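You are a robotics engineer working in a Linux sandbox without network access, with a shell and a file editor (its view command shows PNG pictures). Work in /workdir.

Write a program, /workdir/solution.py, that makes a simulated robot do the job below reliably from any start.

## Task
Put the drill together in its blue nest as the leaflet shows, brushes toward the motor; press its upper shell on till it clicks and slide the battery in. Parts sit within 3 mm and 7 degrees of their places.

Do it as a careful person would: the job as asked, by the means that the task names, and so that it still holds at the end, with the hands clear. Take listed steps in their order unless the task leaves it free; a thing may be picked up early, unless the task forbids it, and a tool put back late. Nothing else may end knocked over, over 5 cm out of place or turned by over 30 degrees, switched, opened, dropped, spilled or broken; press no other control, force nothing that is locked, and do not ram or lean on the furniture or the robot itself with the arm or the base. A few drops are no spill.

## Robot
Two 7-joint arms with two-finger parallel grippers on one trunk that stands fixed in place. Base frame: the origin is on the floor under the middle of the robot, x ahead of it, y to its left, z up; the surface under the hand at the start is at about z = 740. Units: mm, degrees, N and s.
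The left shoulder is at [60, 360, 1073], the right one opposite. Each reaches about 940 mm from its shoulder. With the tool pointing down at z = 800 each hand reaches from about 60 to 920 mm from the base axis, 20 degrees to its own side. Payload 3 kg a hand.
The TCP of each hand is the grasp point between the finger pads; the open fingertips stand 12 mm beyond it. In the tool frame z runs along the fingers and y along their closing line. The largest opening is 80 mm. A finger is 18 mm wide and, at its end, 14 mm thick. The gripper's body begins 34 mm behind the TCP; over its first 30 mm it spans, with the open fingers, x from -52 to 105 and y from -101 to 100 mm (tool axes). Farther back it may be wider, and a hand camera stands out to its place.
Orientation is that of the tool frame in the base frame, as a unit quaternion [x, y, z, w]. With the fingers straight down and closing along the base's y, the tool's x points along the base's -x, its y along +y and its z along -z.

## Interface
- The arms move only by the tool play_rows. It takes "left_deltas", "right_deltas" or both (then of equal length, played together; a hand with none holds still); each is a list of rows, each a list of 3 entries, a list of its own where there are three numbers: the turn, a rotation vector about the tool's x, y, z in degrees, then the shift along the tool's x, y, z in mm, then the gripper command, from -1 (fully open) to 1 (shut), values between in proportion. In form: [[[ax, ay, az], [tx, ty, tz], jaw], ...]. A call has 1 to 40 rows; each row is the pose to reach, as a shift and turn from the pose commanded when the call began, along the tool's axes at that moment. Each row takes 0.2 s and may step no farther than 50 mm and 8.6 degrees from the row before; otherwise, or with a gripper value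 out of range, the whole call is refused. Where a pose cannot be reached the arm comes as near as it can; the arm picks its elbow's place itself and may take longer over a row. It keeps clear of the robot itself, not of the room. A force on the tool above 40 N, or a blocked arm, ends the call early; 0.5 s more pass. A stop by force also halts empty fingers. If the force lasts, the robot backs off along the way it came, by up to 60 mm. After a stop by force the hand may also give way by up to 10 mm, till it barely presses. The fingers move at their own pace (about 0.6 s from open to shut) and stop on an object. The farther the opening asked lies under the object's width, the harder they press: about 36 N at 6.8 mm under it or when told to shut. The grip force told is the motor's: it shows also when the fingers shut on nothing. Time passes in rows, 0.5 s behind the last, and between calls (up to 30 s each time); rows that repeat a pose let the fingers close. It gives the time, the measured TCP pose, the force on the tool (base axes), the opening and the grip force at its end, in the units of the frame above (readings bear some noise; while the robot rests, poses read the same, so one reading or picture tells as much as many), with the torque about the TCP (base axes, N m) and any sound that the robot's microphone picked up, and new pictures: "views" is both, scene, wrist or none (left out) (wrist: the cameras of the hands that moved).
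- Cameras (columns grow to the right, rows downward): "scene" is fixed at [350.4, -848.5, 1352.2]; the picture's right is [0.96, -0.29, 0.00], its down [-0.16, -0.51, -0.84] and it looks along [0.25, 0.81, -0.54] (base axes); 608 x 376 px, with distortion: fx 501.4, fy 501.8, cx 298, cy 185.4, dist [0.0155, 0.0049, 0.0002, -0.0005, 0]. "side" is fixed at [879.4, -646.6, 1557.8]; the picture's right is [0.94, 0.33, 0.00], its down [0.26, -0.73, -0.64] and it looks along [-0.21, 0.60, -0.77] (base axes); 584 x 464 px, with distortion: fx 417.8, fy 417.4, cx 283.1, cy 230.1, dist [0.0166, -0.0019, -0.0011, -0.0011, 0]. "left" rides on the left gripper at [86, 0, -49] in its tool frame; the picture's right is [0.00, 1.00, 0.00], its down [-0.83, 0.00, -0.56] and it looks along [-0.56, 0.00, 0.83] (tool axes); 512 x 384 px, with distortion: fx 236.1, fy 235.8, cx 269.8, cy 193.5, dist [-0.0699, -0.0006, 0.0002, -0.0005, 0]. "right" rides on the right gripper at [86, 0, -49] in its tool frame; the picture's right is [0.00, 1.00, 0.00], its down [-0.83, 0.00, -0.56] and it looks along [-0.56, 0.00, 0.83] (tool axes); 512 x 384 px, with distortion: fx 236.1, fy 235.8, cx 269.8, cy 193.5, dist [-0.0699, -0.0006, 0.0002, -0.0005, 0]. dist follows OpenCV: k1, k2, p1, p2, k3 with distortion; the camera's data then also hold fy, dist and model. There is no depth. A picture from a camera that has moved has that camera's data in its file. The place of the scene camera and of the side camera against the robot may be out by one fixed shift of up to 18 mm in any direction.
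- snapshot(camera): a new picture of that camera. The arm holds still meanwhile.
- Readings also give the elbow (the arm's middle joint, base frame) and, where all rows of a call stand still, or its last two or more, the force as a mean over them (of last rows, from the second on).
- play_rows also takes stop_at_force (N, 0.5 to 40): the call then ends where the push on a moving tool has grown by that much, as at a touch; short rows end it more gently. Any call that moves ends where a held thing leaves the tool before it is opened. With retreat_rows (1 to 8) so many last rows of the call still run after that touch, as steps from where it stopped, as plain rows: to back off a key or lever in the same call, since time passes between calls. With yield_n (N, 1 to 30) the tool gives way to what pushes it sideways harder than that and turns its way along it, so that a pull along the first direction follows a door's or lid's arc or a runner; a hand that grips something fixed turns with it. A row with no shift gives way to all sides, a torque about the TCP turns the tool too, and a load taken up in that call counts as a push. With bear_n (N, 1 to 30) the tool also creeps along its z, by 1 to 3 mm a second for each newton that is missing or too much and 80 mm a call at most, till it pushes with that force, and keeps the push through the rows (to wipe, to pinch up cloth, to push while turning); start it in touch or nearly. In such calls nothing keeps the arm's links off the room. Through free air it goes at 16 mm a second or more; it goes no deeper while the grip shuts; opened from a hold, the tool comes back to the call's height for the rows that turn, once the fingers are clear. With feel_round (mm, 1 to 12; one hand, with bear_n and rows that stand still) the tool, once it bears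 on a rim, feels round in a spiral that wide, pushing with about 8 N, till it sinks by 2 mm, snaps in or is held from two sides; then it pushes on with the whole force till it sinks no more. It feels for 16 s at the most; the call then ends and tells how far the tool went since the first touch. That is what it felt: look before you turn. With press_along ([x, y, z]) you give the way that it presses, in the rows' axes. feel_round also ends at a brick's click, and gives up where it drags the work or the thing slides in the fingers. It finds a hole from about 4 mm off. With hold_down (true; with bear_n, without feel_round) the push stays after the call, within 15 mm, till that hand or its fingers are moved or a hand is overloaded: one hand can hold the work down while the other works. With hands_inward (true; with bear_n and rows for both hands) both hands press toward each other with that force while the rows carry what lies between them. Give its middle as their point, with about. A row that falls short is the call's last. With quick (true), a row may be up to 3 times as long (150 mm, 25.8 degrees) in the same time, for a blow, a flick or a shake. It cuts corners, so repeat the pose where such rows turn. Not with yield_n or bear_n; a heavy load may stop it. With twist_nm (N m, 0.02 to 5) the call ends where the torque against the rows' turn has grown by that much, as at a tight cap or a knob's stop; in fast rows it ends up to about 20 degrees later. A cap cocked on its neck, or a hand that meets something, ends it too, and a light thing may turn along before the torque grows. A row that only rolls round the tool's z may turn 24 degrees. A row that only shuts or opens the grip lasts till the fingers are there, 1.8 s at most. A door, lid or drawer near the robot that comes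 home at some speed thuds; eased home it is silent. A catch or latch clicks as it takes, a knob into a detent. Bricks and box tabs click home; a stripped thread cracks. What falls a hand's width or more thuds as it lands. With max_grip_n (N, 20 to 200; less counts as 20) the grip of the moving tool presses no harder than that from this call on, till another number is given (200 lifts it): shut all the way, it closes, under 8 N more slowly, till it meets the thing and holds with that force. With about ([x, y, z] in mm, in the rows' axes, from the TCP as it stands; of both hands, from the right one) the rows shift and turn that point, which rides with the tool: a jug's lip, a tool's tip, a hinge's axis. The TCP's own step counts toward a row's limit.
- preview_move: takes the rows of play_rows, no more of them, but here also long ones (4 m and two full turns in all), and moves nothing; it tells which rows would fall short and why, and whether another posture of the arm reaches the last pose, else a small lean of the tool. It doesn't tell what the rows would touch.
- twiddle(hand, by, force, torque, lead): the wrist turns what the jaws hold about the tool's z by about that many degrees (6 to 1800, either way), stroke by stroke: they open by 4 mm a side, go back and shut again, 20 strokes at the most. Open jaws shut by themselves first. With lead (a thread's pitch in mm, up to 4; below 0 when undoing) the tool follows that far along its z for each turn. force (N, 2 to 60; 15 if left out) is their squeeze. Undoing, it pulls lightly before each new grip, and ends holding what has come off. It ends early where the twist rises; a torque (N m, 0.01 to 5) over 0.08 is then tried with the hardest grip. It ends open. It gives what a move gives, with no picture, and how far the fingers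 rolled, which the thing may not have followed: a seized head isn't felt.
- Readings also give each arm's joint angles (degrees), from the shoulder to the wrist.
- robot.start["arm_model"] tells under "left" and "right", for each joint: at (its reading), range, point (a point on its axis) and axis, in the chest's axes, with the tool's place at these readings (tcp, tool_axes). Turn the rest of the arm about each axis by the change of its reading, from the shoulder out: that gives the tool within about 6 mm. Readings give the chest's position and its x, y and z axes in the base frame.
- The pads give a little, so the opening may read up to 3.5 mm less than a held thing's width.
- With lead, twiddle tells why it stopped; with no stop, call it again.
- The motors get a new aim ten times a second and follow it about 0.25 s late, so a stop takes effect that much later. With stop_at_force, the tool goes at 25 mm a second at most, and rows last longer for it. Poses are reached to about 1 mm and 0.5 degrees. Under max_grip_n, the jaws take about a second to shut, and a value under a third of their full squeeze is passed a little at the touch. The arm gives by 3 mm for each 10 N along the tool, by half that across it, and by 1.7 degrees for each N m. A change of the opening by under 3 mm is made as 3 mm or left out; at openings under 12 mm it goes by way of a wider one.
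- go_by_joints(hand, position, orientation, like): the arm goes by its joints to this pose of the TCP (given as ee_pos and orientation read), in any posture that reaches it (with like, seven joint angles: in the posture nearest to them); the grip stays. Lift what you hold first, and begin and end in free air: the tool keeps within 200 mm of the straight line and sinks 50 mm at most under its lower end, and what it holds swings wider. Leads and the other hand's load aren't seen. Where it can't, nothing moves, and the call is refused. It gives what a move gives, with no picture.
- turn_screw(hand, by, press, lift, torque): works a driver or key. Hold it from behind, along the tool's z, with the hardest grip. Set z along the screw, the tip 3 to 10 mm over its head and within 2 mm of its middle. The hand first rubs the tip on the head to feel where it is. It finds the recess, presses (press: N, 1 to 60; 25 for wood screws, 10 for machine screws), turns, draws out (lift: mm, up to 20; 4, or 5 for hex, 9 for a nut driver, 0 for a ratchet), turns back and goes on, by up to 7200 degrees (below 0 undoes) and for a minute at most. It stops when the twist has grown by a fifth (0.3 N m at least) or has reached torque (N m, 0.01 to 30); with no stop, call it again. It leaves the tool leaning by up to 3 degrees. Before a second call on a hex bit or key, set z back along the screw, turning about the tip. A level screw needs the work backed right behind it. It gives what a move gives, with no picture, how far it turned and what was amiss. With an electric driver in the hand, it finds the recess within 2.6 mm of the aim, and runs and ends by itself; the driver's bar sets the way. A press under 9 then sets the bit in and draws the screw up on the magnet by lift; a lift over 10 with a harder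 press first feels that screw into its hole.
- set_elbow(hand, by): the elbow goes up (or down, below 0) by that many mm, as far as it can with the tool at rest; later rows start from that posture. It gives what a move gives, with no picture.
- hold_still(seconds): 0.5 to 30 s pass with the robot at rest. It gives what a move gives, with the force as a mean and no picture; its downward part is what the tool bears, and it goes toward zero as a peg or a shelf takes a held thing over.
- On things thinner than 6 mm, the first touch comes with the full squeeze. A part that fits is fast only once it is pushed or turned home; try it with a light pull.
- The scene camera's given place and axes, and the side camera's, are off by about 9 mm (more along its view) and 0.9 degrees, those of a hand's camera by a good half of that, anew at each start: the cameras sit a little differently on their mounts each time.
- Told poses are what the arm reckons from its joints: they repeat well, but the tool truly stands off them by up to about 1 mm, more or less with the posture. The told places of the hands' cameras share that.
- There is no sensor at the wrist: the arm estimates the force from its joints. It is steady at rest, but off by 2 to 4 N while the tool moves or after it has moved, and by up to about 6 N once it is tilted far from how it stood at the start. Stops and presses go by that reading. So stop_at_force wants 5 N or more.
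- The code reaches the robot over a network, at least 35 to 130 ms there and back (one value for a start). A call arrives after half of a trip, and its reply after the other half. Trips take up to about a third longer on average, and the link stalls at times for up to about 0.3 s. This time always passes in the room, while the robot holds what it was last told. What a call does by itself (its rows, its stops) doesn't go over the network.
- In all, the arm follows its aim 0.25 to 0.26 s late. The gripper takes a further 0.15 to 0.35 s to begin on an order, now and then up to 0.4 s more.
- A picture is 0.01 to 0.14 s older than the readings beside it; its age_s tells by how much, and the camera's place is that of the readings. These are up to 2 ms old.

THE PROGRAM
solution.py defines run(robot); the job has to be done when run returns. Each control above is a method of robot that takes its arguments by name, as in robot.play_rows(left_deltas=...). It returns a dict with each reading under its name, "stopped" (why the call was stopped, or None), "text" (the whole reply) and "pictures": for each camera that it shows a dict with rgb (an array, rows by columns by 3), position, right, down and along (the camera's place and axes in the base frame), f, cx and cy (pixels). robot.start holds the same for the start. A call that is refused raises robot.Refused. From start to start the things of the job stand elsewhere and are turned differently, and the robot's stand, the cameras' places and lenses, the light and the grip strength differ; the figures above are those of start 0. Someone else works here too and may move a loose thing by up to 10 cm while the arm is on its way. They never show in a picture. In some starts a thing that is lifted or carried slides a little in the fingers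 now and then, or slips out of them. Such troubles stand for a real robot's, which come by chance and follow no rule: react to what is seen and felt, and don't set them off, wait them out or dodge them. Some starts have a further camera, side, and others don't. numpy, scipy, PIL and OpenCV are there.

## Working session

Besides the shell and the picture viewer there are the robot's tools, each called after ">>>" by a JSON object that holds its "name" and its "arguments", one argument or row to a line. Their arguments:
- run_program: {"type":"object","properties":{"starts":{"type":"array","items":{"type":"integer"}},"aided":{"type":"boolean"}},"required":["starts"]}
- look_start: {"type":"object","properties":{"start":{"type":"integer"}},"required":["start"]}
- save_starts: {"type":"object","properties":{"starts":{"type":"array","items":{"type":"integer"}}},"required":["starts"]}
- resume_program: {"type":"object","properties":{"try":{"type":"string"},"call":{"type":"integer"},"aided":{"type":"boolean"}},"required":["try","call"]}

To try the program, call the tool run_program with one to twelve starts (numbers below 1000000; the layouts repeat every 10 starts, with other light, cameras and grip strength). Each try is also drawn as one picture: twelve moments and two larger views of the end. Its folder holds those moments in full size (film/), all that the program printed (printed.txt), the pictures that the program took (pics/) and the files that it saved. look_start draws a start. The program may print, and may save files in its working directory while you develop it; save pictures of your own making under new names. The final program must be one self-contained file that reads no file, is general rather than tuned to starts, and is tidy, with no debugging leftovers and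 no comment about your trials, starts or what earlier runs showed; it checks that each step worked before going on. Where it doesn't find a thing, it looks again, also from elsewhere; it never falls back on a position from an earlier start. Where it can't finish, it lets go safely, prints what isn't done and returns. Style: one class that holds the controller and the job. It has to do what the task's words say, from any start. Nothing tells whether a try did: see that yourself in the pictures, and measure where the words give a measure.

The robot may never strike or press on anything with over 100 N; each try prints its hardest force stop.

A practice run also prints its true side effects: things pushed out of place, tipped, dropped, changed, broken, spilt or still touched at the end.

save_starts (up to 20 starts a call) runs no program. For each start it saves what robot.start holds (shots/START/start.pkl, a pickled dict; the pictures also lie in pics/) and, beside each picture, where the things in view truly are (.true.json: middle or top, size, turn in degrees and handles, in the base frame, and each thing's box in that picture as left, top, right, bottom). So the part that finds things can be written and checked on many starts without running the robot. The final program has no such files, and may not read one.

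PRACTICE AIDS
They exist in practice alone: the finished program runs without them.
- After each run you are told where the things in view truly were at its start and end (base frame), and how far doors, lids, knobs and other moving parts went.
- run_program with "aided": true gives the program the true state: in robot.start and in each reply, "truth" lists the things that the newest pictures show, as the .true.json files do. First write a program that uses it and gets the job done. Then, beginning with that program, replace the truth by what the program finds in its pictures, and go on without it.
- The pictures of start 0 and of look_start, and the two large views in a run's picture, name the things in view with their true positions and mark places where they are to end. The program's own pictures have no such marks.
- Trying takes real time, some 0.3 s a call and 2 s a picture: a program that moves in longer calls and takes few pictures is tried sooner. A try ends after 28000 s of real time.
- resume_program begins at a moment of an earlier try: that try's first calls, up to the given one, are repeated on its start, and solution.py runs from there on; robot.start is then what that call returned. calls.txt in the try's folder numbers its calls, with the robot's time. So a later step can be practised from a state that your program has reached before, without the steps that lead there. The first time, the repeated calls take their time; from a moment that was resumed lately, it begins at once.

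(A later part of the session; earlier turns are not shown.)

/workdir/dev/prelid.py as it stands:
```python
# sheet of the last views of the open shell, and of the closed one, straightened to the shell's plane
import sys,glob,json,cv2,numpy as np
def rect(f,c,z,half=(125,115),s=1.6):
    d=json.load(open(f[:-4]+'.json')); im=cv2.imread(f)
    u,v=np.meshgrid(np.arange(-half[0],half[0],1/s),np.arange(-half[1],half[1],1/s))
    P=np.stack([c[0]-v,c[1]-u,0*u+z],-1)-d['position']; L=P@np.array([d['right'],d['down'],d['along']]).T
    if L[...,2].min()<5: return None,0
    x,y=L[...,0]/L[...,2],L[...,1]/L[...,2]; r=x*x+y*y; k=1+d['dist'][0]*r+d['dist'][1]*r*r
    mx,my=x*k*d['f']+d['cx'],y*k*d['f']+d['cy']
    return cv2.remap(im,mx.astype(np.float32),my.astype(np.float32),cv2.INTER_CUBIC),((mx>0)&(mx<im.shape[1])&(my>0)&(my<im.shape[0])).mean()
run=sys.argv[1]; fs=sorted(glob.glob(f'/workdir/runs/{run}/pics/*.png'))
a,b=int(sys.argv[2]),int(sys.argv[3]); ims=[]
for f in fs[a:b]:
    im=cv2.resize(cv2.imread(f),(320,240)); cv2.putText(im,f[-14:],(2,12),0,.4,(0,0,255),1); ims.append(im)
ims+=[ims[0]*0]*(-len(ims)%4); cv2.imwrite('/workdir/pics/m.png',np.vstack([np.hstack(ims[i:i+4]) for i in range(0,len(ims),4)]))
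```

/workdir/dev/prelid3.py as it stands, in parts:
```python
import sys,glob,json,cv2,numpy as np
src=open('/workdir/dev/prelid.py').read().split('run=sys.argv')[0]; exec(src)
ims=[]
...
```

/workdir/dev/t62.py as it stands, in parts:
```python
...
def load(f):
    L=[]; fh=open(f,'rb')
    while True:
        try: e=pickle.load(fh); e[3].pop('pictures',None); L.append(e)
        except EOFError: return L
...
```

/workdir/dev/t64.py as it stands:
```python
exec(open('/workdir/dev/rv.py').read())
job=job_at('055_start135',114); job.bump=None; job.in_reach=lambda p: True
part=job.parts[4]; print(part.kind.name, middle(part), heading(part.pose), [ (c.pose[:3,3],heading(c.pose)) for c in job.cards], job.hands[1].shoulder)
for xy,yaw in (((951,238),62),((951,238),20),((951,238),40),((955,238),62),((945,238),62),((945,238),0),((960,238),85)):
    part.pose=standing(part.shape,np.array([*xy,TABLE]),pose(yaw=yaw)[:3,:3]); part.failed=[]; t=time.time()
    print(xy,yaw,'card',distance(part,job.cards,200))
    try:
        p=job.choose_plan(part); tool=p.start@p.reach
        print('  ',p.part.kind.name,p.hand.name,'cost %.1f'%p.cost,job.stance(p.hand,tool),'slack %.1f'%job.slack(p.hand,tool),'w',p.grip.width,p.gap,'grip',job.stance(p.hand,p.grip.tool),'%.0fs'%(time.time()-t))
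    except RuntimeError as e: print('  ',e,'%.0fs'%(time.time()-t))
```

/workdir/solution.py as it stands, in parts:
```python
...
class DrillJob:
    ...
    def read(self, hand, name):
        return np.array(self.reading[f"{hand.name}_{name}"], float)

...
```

>>> {"name": "run_program", "arguments": {
  "starts": [156,157,158,159,160,161]
}}

```text
start 156: the program ran to its end; ended at 967 s after 374 calls; force stops 0; side effects: none; picture: runs/062_start156/film.png
truly, at the start (base frame, mm): gear unit with chuck middle [768.0, 187.0, 760.0], turned -89.0 degrees; drill motor middle [594.0, 199.0, 758.0], turned 60.0 degrees; brass brush holder middle [752.0, -161.0, 752.0], turned 18.0 degrees; brass brush holder middle [922.0, 159.0, 752.0], turned -159.0 degrees; dust filter middle [667.0, 192.0, 753.0], turned -162.0 degrees; red speed slide middle [458.0, -82.0, 751.0], turned 169.0 degrees; white work light middle [419.0, -42.0, 751.0], turned 56.0 degrees; yellow reversing lever middle [770.0, -88.0, 751.0], turned -140.0 degrees; belt clip middle [535.0, 176.0, 751.0], turned 96.0 degrees; trigger switch middle [413.0, 136.0, 756.0], turned -144.0 degrees; blue capacitor middle [554.0, -221.0, 755.0], turned -149.0 degrees; green control board middle [655.0, 75.0, 756.0], turned 82.0 degrees; grey terminal block middle [641.0, -223.0, 755.0], turned -105.0 degrees; drill battery middle [418.0, -159.0, 764.0], turned 117.0 degrees; upper drill shell middle [595.0, -366.0, 752.0], turned 70.0 degrees; lower drill shell middle [637.0, -84.0, 758.0], turned -90.0 degrees
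truly, at the end (base frame, mm): gear unit with chuck middle [699.0, -7.0, 770.0], turned -90.0 degrees; drill motor middle [699.0, -106.0, 770.0], turned -90.0 degrees; brass brush holder middle [685.0, -125.0, 770.0], turned -90.0 degrees; brass brush holder middle [714.0, -126.0, 770.0], turned 90.0 degrees; dust filter middle [700.0, -147.0, 770.0], turned 90.0 degrees; red speed slide middle [727.0, -43.0, 770.0], turned -90.0 degrees; white work light middle [672.0, -33.0, 770.0], turned 89.0 degrees; yellow reversing lever middle [658.0, -68.0, 769.0], turned 10.0 degrees; belt clip middle [581.0, -136.0, 770.0], turned -170.0 degrees; trigger switch middle [641.0, -87.0, 770.0], turned -80.0 degrees; blue capacitor middle [619.0, -103.0, 769.0], turned 134.0 degrees; green control board middle [604.0, -105.0, 770.0], turned -80.0 degrees; grey terminal block middle [592.0, -107.0, 769.0], turned -80.0 degrees; drill battery middle [550.0, -115.0, 770.0], turned -80.0 degrees; upper drill shell middle [638.0, -85.0, 782.0], turned -90.0 degrees
Setback: the brush holder stands otherwise than it seemed.
Setback: the brush holder stands otherwise than it seemed.
Setback: the brush holder stands otherwise than it seemed.
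The drill is together.

start 157: the program ran to its end; ended at 1232 s after 445 calls; force stops 0; side effects: none; picture: runs/062_start157/film.png
truly, at the start (base frame, mm): gear unit with chuck middle [765.0, 269.0, 760.0], turned -80.0 degrees; drill motor middle [799.0, 61.0, 758.0], turned -114.0 degrees; brass brush holder middle [571.0, 312.0, 752.0], turned 81.0 degrees; brass brush holder middle [416.0, 51.0, 752.0], turned 46.0 degrees; dust filter middle [482.0, 196.0, 753.0], turned 17.0 degrees; red speed slide middle [481.0, 87.0, 751.0], turned 60.0 degrees; white work light middle [434.0, 139.0, 751.0], turned 141.0 degrees; yellow reversing lever middle [527.0, 248.0, 751.0], turned 1.0 degrees; belt clip middle [696.0, 353.0, 751.0], turned -119.0 degrees; trigger switch middle [689.0, 254.0, 756.0], turned 165.0 degrees; blue capacitor middle [830.0, 252.0, 755.0], turned 41.0 degrees; green control board middle [434.0, -118.0, 756.0], turned 140.0 degrees; grey terminal block middle [721.0, -125.0, 755.0], turned -3.0 degrees; drill battery middle [555.0, -244.0, 764.0], turned 169.0 degrees; upper drill shell middle [712.0, -265.0, 752.0], turned 21.0 degrees; lower drill shell middle [637.0, 16.0, 758.0], turned -90.0 degrees
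truly, at the end (base frame, mm): gear unit with chuck middle [699.0, 93.0, 770.0], turned -89.0 degrees; drill motor middle [699.0, -6.0, 770.0], turned -90.0 degrees; brass brush holder middle [714.0, -25.0, 770.0], turned 90.0 degrees; brass brush holder middle [685.0, -25.0, 770.0], turned -90.0 degrees; dust filter middle [700.0, -47.0, 770.0], turned -90.0 degrees; red speed slide middle [728.0, 56.0, 770.0], turned -90.0 degrees; white work light middle [672.0, 67.0, 770.0], turned 90.0 degrees; yellow reversing lever middle [658.0, 33.0, 769.0], turned 10.0 degrees; belt clip middle [581.0, -35.0, 770.0], turned -170.0 degrees; trigger switch middle [640.0, 14.0, 770.0], turned -80.0 degrees; blue capacitor middle [619.0, -2.0, 769.0], turned -128.0 degrees; green control board middle [604.0, -5.0, 770.0], turned 100.0 degrees; grey terminal block middle [592.0, -7.0, 769.0], turned 100.0 degrees; drill battery middle [550.0, -14.0, 770.0], turned -80.0 degrees; upper drill shell middle [638.0, 16.0, 782.0], turned -90.0 degrees
Setback: the brush holder slipped out of the fingers.
Setback: the speed slide slipped out of the fingers.
Setback: the motor is not where it was.
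Setback: the terminal block slipped out of the fingers.
Setback: the battery slipped out of the fingers.
The drill is together.

start 158: the program ran to its end; ended at 1197 s after 448 calls; force stops 0; side effects: none; picture: runs/062_start158/film.png
truly, at the start (base frame, mm): gear unit with chuck middle [817.0, 234.0, 760.0], turned -37.0 degrees; drill motor middle [759.0, 78.0, 758.0], turned 7.0 degrees; brass brush holder middle [766.0, -215.0, 752.0], turned -62.0 degrees; brass brush holder middle [605.0, 201.0, 752.0], turned -16.0 degrees; dust filter middle [659.0, 121.0, 753.0], turned 164.0 degrees; red speed slide middle [483.0, 87.0, 751.0], turned -174.0 degrees; white work light middle [788.0, 135.0, 751.0], turned -143.0 degrees; yellow reversing lever middle [417.0, 257.0, 751.0], turned 3.0 degrees; belt clip middle [470.0, 206.0, 751.0], turned -32.0 degrees; trigger switch middle [391.0, 82.0, 756.0], turned 33.0 degrees; blue capacitor middle [787.0, -23.0, 755.0], turned 55.0 degrees; green control board middle [699.0, -178.0, 756.0], turned 170.0 degrees; grey terminal block middle [718.0, -362.0, 755.0], turned 45.0 degrees; drill battery middle [437.0, -207.0, 764.0], turned 26.0 degrees; upper drill shell middle [588.0, -319.0, 752.0], turned 11.0 degrees; lower drill shell middle [637.0, -84.0, 758.0], turned -90.0 degrees
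truly, at the end (base frame, mm): gear unit with chuck middle [700.0, -7.0, 770.0], turned -90.0 degrees; drill motor middle [700.0, -105.0, 770.0], turned -90.0 degrees; brass brush holder middle [714.0, -125.0, 770.0], turned 90.0 degrees; brass brush holder middle [685.0, -125.0, 770.0], turned -90.0 degrees; dust filter middle [699.0, -147.0, 770.0], turned 90.0 degrees; red speed slide middle [727.0, -43.0, 770.0], turned -90.0 degrees; white work light middle [672.0, -33.0, 770.0], turned 90.0 degrees; yellow reversing lever middle [659.0, -67.0, 769.0], turned 10.0 degrees; belt clip middle [581.0, -135.0, 770.0], turned -170.0 degrees; trigger switch middle [640.0, -86.0, 770.0], turned -80.0 degrees; blue capacitor middle [619.0, -103.0, 769.0], turned -122.0 degrees; green control board middle [604.0, -105.0, 770.0], turned 100.0 degrees; grey terminal block middle [591.0, -107.0, 769.0], turned 100.0 degrees; drill battery middle [549.0, -114.0, 770.0], turned -80.0 degrees; upper drill shell middle [638.0, -84.0, 782.0], turned -90.0 degrees
Setback: the speed slide stands otherwise than it seemed.
Setback: the belt clip slipped out of the fingers.
Setback: the battery slipped out of the fingers.
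The drill is together.

start 159: the program ran to its end; ended at 1020 s after 411 calls; force stops 0; side effects: none; picture: runs/062_start159/film.png
truly, at the start (base frame, mm): gear unit with chuck middle [774.0, 172.0, 760.0], turned 85.0 degrees; drill motor middle [792.0, -5.0, 758.0], turned -92.0 degrees; brass brush holder middle [504.0, 129.0, 752.0], turned 70.0 degrees; brass brush holder middle [662.0, 237.0, 752.0], turned 33.0 degrees; dust filter middle [475.0, 175.0, 753.0], turned -52.0 degrees; red speed slide middle [759.0, 58.0, 751.0], turned -72.0 degrees; white work light middle [575.0, 170.0, 751.0], turned 147.0 degrees; yellow reversing lever middle [478.0, 254.0, 751.0], turned 107.0 degrees; belt clip middle [678.0, 142.0, 751.0], turned -143.0 degrees; trigger switch middle [419.0, 38.0, 756.0], turned -50.0 degrees; blue capacitor middle [660.0, -249.0, 755.0], turned -67.0 degrees; green control board middle [720.0, -248.0, 756.0], turned 160.0 degrees; grey terminal block middle [751.0, -23.0, 755.0], turned -80.0 degrees; drill battery middle [502.0, -312.0, 764.0], turned -35.0 degrees; upper drill shell middle [694.0, -393.0, 752.0], turned 104.0 degrees; lower drill shell middle [637.0, -84.0, 758.0], turned -90.0 degrees
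truly, at the end (base frame, mm): gear unit with chuck middle [700.0, -7.0, 770.0], turned -90.0 degrees; drill motor middle [699.0, -106.0, 770.0], turned -90.0 degrees; brass brush holder middle [714.0, -125.0, 770.0], turned 90.0 degrees; brass brush holder middle [685.0, -126.0, 770.0], turned -90.0 degrees; dust filter middle [700.0, -147.0, 770.0], turned -90.0 degrees; red speed slide middle [727.0, -44.0, 770.0], turned -89.0 degrees; white work light middle [673.0, -34.0, 770.0], turned 90.0 degrees; yellow reversing lever middle [659.0, -68.0, 769.0], turned 10.0 degrees; belt clip middle [580.0, -136.0, 770.0], turned -170.0 degrees; trigger switch middle [640.0, -87.0, 770.0], turned -80.0 degrees; blue capacitor middle [620.0, -103.0, 769.0], turned -133.0 degrees; green control board middle [604.0, -106.0, 770.0], turned 100.0 degrees; grey terminal block middle [592.0, -108.0, 769.0], turned -80.0 degrees; drill battery middle [550.0, -115.0, 770.0], turned -80.0 degrees; upper drill shell middle [638.0, -85.0, 782.0], turned -90.0 degrees
Setback: the brush holder stands otherwise than it seemed.
Setback: the work light is not where it was.
Setback: the motor slipped out of the fingers.
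The drill is together.

start 160: the program ran to its end; ended at 834 s after 361 calls; force stops 0; side effects: none; picture: runs/062_start160/film.png
truly, at the start (base frame, mm): gear unit with chuck middle [822.0, 246.0, 760.0], turned -173.0 degrees; drill motor middle [768.0, 60.0, 758.0], turned -46.0 degrees; brass brush holder middle [658.0, 156.0, 752.0], turned 26.0 degrees; brass brush holder middle [881.0, 162.0, 752.0], turned 150.0 degrees; dust filter middle [786.0, -42.0, 753.0], turned 67.0 degrees; red speed slide middle [469.0, 2.0, 751.0], turned -161.0 degrees; white work light middle [567.0, 199.0, 751.0], turned 72.0 degrees; yellow reversing lever middle [499.0, 133.0, 751.0], turned 116.0 degrees; belt clip middle [710.0, 128.0, 751.0], turned -167.0 degrees; trigger switch middle [501.0, 246.0, 756.0], turned 122.0 degrees; blue capacitor middle [615.0, 105.0, 755.0], turned -46.0 degrees; green control board middle [781.0, -105.0, 756.0], turned 65.0 degrees; grey terminal block middle [629.0, -236.0, 755.0], turned 25.0 degrees; drill battery middle [404.0, -141.0, 764.0], turned -146.0 degrees; upper drill shell middle [702.0, -358.0, 752.0], turned -6.0 degrees; lower drill shell middle [637.0, -84.0, 758.0], turned -90.0 degrees
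truly, at the end (base frame, mm): gear unit with chuck middle [700.0, -8.0, 770.0], turned -90.0 degrees; drill motor middle [700.0, -106.0, 770.0], turned -90.0 degrees; brass brush holder middle [714.0, -126.0, 770.0], turned 90.0 degrees; brass brush holder middle [685.0, -126.0, 770.0], turned -91.0 degrees; dust filter middle [700.0, -147.0, 770.0], turned 90.0 degrees; red speed slide middle [727.0, -44.0, 770.0], turned -91.0 degrees; white work light middle [672.0, -34.0, 770.0], turned 90.0 degrees; yellow reversing lever middle [658.0, -68.0, 769.0], turned 10.0 degrees; belt clip middle [581.0, -135.0, 770.0], turned -170.0 degrees; trigger switch middle [640.0, -87.0, 770.0], turned -81.0 degrees; blue capacitor middle [619.0, -103.0, 769.0], turned -118.0 degrees; green control board middle [604.0, -106.0, 770.0], turned -80.0 degrees; drill battery middle [550.0, -114.0, 770.0], turned -81.0 degrees; upper drill shell middle [638.0, -84.0, 782.0], turned -90.0 degrees
Setback: the brush holder stands otherwise than it seemed.
The drill is together.

start 161: the program ran to its end; ended at 850 s after 362 calls; force stops 0; side effects: none; picture: runs/062_start161/film.png
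truly, at the start (base frame, mm): gear unit with chuck middle [812.0, 172.0, 760.0], turned 37.0 degrees; drill motor middle [854.0, -47.0, 758.0], turned -84.0 degrees; brass brush holder middle [658.0, 97.0, 752.0], turned 88.0 degrees; brass brush holder middle [714.0, 54.0, 752.0], turned 149.0 degrees; dust filter middle [419.0, 7.0, 753.0], turned 9.0 degrees; red speed slide middle [522.0, 23.0, 751.0], turned -19.0 degrees; white work light middle [833.0, -127.0, 751.0], turned 156.0 degrees; yellow reversing lever middle [423.0, -46.0, 751.0], turned 20.0 degrees; belt clip middle [458.0, -222.0, 751.0], turned -54.0 degrees; trigger switch middle [615.0, 120.0, 756.0], turned -88.0 degrees; blue capacitor middle [724.0, 109.0, 755.0], turned 88.0 degrees; green control board middle [833.0, 86.0, 756.0], turned 57.0 degrees; grey terminal block middle [767.0, 78.0, 755.0], turned 39.0 degrees; drill battery middle [558.0, -303.0, 764.0], turned 57.0 degrees; upper drill shell middle [762.0, -393.0, 752.0], turned 96.0 degrees; lower drill shell middle [687.0, -134.0, 758.0], turned -90.0 degrees
truly, at the end (base frame, mm): gear unit with chuck middle [749.0, -58.0, 770.0], turned -90.0 degrees; drill motor middle [750.0, -156.0, 770.0], turned -90.0 degrees; brass brush holder middle [736.0, -175.0, 770.0], turned -90.0 degrees; brass brush holder middle [764.0, -175.0, 770.0], turned 90.0 degrees; dust filter middle [749.0, -197.0, 770.0], turned -90.0 degrees; red speed slide middle [777.0, -93.0, 770.0], turned -90.0 degrees; white work light middle [722.0, -84.0, 770.0], turned 90.0 degrees; yellow reversing lever middle [708.0, -118.0, 769.0], turned 10.0 degrees; belt clip middle [631.0, -186.0, 770.0], turned -170.0 degrees; trigger switch middle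 [690.0, -137.0, 770.0], turned -80.0 degrees; blue capacitor middle [669.0, -153.0, 769.0], turned 24.0 degrees; green control board middle [654.0, -155.0, 770.0], turned -80.0 degrees; grey terminal block middle [642.0, -158.0, 769.0], turned -80.0 degrees; drill battery middle [600.0, -165.0, 770.0], turned -80.0 degrees; upper drill shell middle [688.0, -135.0, 782.0], turned -90.0 degrees
The drill is together.
```

```bash
cd /workdir; export OMP_NUM_THREADS=1 OPENBLAS_NUM_THREADS=1; cat > dev/prelid4.py <<'EOF'
import sys,glob,json,cv2,numpy as np
src=open('/workdir/dev/prelid.py').read().split('run=sys.argv')[0]; exec(src)
fs=[f for f in sorted(glob.glob('/workdir/runs/062_start160/pics/*_right.json')) if 901<json.load(open(f))['position'][2]<906][-6:]
print(fs); ims=[]
for f in fs[:3]:
    im,_=rect(f[:-5]+'.png',(650,-94),775,(85,100),2.4); cv2.putText(im,f[-14:],(4,16),0,.6,(0,0,255),1); ims.append(im)
cv2.imwrite('/workdir/pics/m.png',np.hstack(ims))
EOF
python3 dev/prelid4.py; sed -i 's/^for xy,yaw in .*/for xy,yaw in (((951,238),62),):/' dev/t64.py; cd /tmp/w; timeout 100 python3 /workdir/dev/t64.py | tail -2; cd /workdir; cmp solution.py /tmp/final_v12.py && echo same
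```

```text
['/workdir/runs/062_start160/pics/007_right.json', '/workdir/runs/062_start160/pics/009_right.json', '/workdir/runs/062_start160/pics/012_right.json', '/workdir/runs/062_start160/pics/343_right.json', '/workdir/runs/062_start160/pics/344_right.json', '/workdir/runs/062_start160/pics/345_right.json']
(951, 238) 62 card 50.48859203662607
   there is no way to take the work light 4s
same
```

View /workdir/pics/m.png

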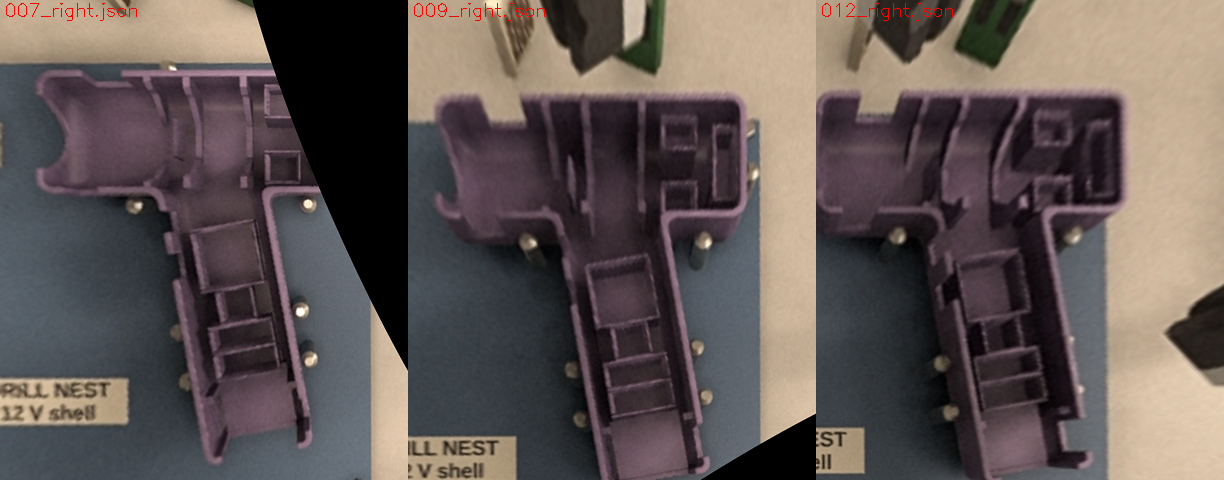

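View /workdir/runs/062_start157/film.png

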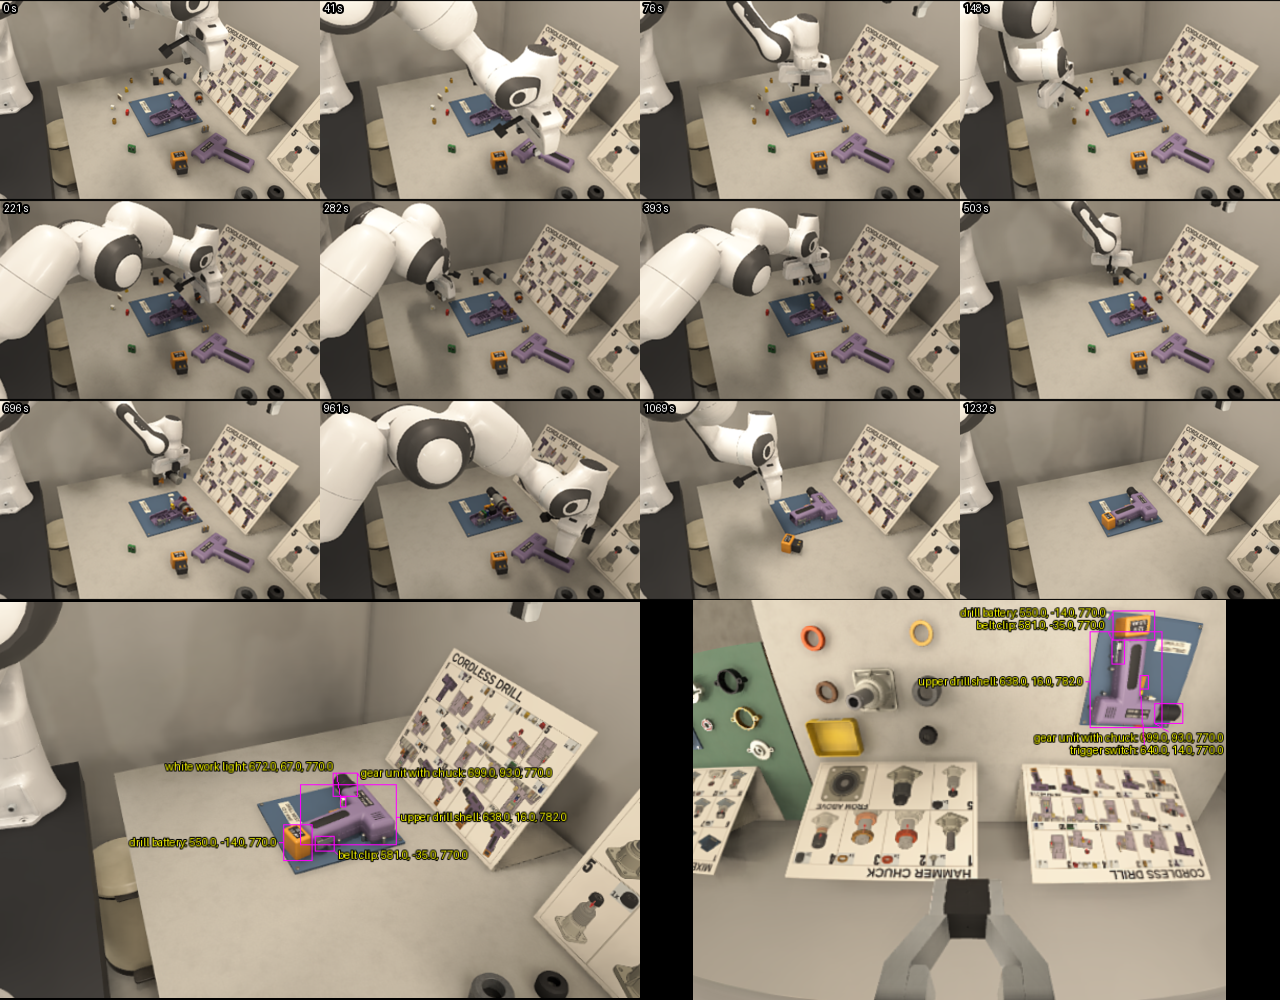

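```bash
cd /workdir; python3 - <<'EOF'
import glob,json
for f in sorted(glob.glob('/workdir/runs/062_start160/pics/3*.json'))[-30:]:
    print(f[-14:],[round(x) for x in json.load(open(f))['position']],end='; ')
EOF
sed -i "s#^fs=.*#fs=[f for f in sorted(glob.glob('/workdir/runs/062_start160/pics/3*.json')) if 901<json.load(open(f))['position'][2]<906][-6:]#" dev/prelid4.py; python3 dev/prelid4.py
```

```text
323_right.json [595, -106, 883]; 325_right.json [617, -101, 884]; 326_right.json [518, 271, 883]; 327_right.json [567, 303, 843]; 328_right.json [567, 303, 827]; 332_right.json [557, -112, 883]; 333_right.json [558, -112, 864]; 338_right.json [558, -113, 841]; 340_right.json [616, -102, 883]; 343_right.json [553, -68, 903]; 344_right.json [614, -228, 904]; 345_right.json [694, -83, 904]; 346_right.json [716, -336, 884]; 348_right.json [713, -295, 835]; 349_right.json [713, -295, 803]; 353_right.json [702, -87, 884]; 354_right.json [701, -87, 850]; 360_right.json [701, -86, 833]; 362_right.json [661, -93, 888]; /368_left.json [704, -166, 903]; /369_left.json [628, -26, 904]; /370_left.json [553, -150, 904]; /371_left.json [380, -106, 888]; /372_left.json [346, -56, 858]; /373_left.json [346, -56, 820]; /376_left.json [414, -134, 887]; /377_left.json [414, -135, 831]; /384_left.json [450, -129, 827]; /386_left.json [509, -118, 888]; 392_right.json [489, -174, 853]; ['/workdir/runs/062_start160/pics/343_right.json', '/workdir/runs/062_start160/pics/344_right.json', '/workdir/runs/062_start160/pics/345_right.json', '/workdir/runs/062_start160/pics/368_left.json', '/workdir/runs/062_start160/pics/369_left.json', '/workdir/runs/062_start160/pics/370_left.json']
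```

View /workdir/pics/m.png

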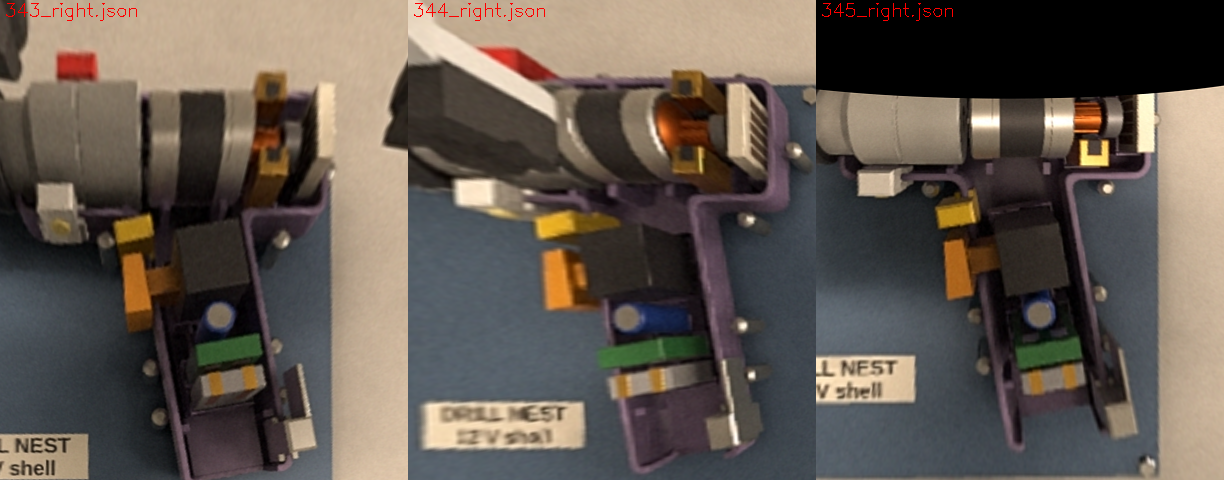

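```bash
cd /workdir; cmp solution.py /tmp/final_v12.py && echo "same as the tested build"; grep -n -i -E "open\(|pickle|imwrite|imread|truth|\bdev\b|debug|trial run|start [0-9]|TODO" solution.py; grep -n -E "^(import|from|class|def run)" solution.py; grep -n "print(" solution.py; sed -n 1,12p solution.py; grep -c "slipped" runs/06[12]_*/printed.txt; python3 -c "import ast;ast.parse(open('solution.py').read());print('parses')"
```

```text
same as the tested build
7:from itertools import chain, islice, product
8:from time import process_time
9:from types import SimpleNamespace as Record
11:import cv2
12:import numpy as np
13:from scipy.spatial import ConvexHull
14:from scipy.spatial.transform import Rotation
1002:class DrillJob:
1881:def run(robot):
1853:            print(f"Setback: {trouble}.")
1878:        print("Not done: " + "; ".join(undone) + "." if undone else "The drill is together.")
"""Assemble the cordless drill in its nest.

Every part is a small model of convex solids. The hand cameras find the parts by
fitting these models to their pictures; the same models serve to plan free grips.
Lengths are in mm, angles in degrees, poses are 4 x 4 matrices.
"""
from itertools import chain, islice, product
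from time import process_time
from types import SimpleNamespace as Record

import cv2
import numpy as np
runs/061_start150/printed.txt:0
runs/061_start151/printed.txt:0
runs/061_start152/printed.txt:0
runs/061_start153/printed.txt:0
runs/061_start154/printed.txt:0
runs/061_start155/printed.txt:0
runs/062_start156/printed.txt:0
runs/062_start157/printed.txt:4
runs/062_start158/printed.txt:2
runs/062_start159/printed.txt:1
runs/062_start160/printed.txt:0
runs/062_start161/printed.txt:0
parses
```

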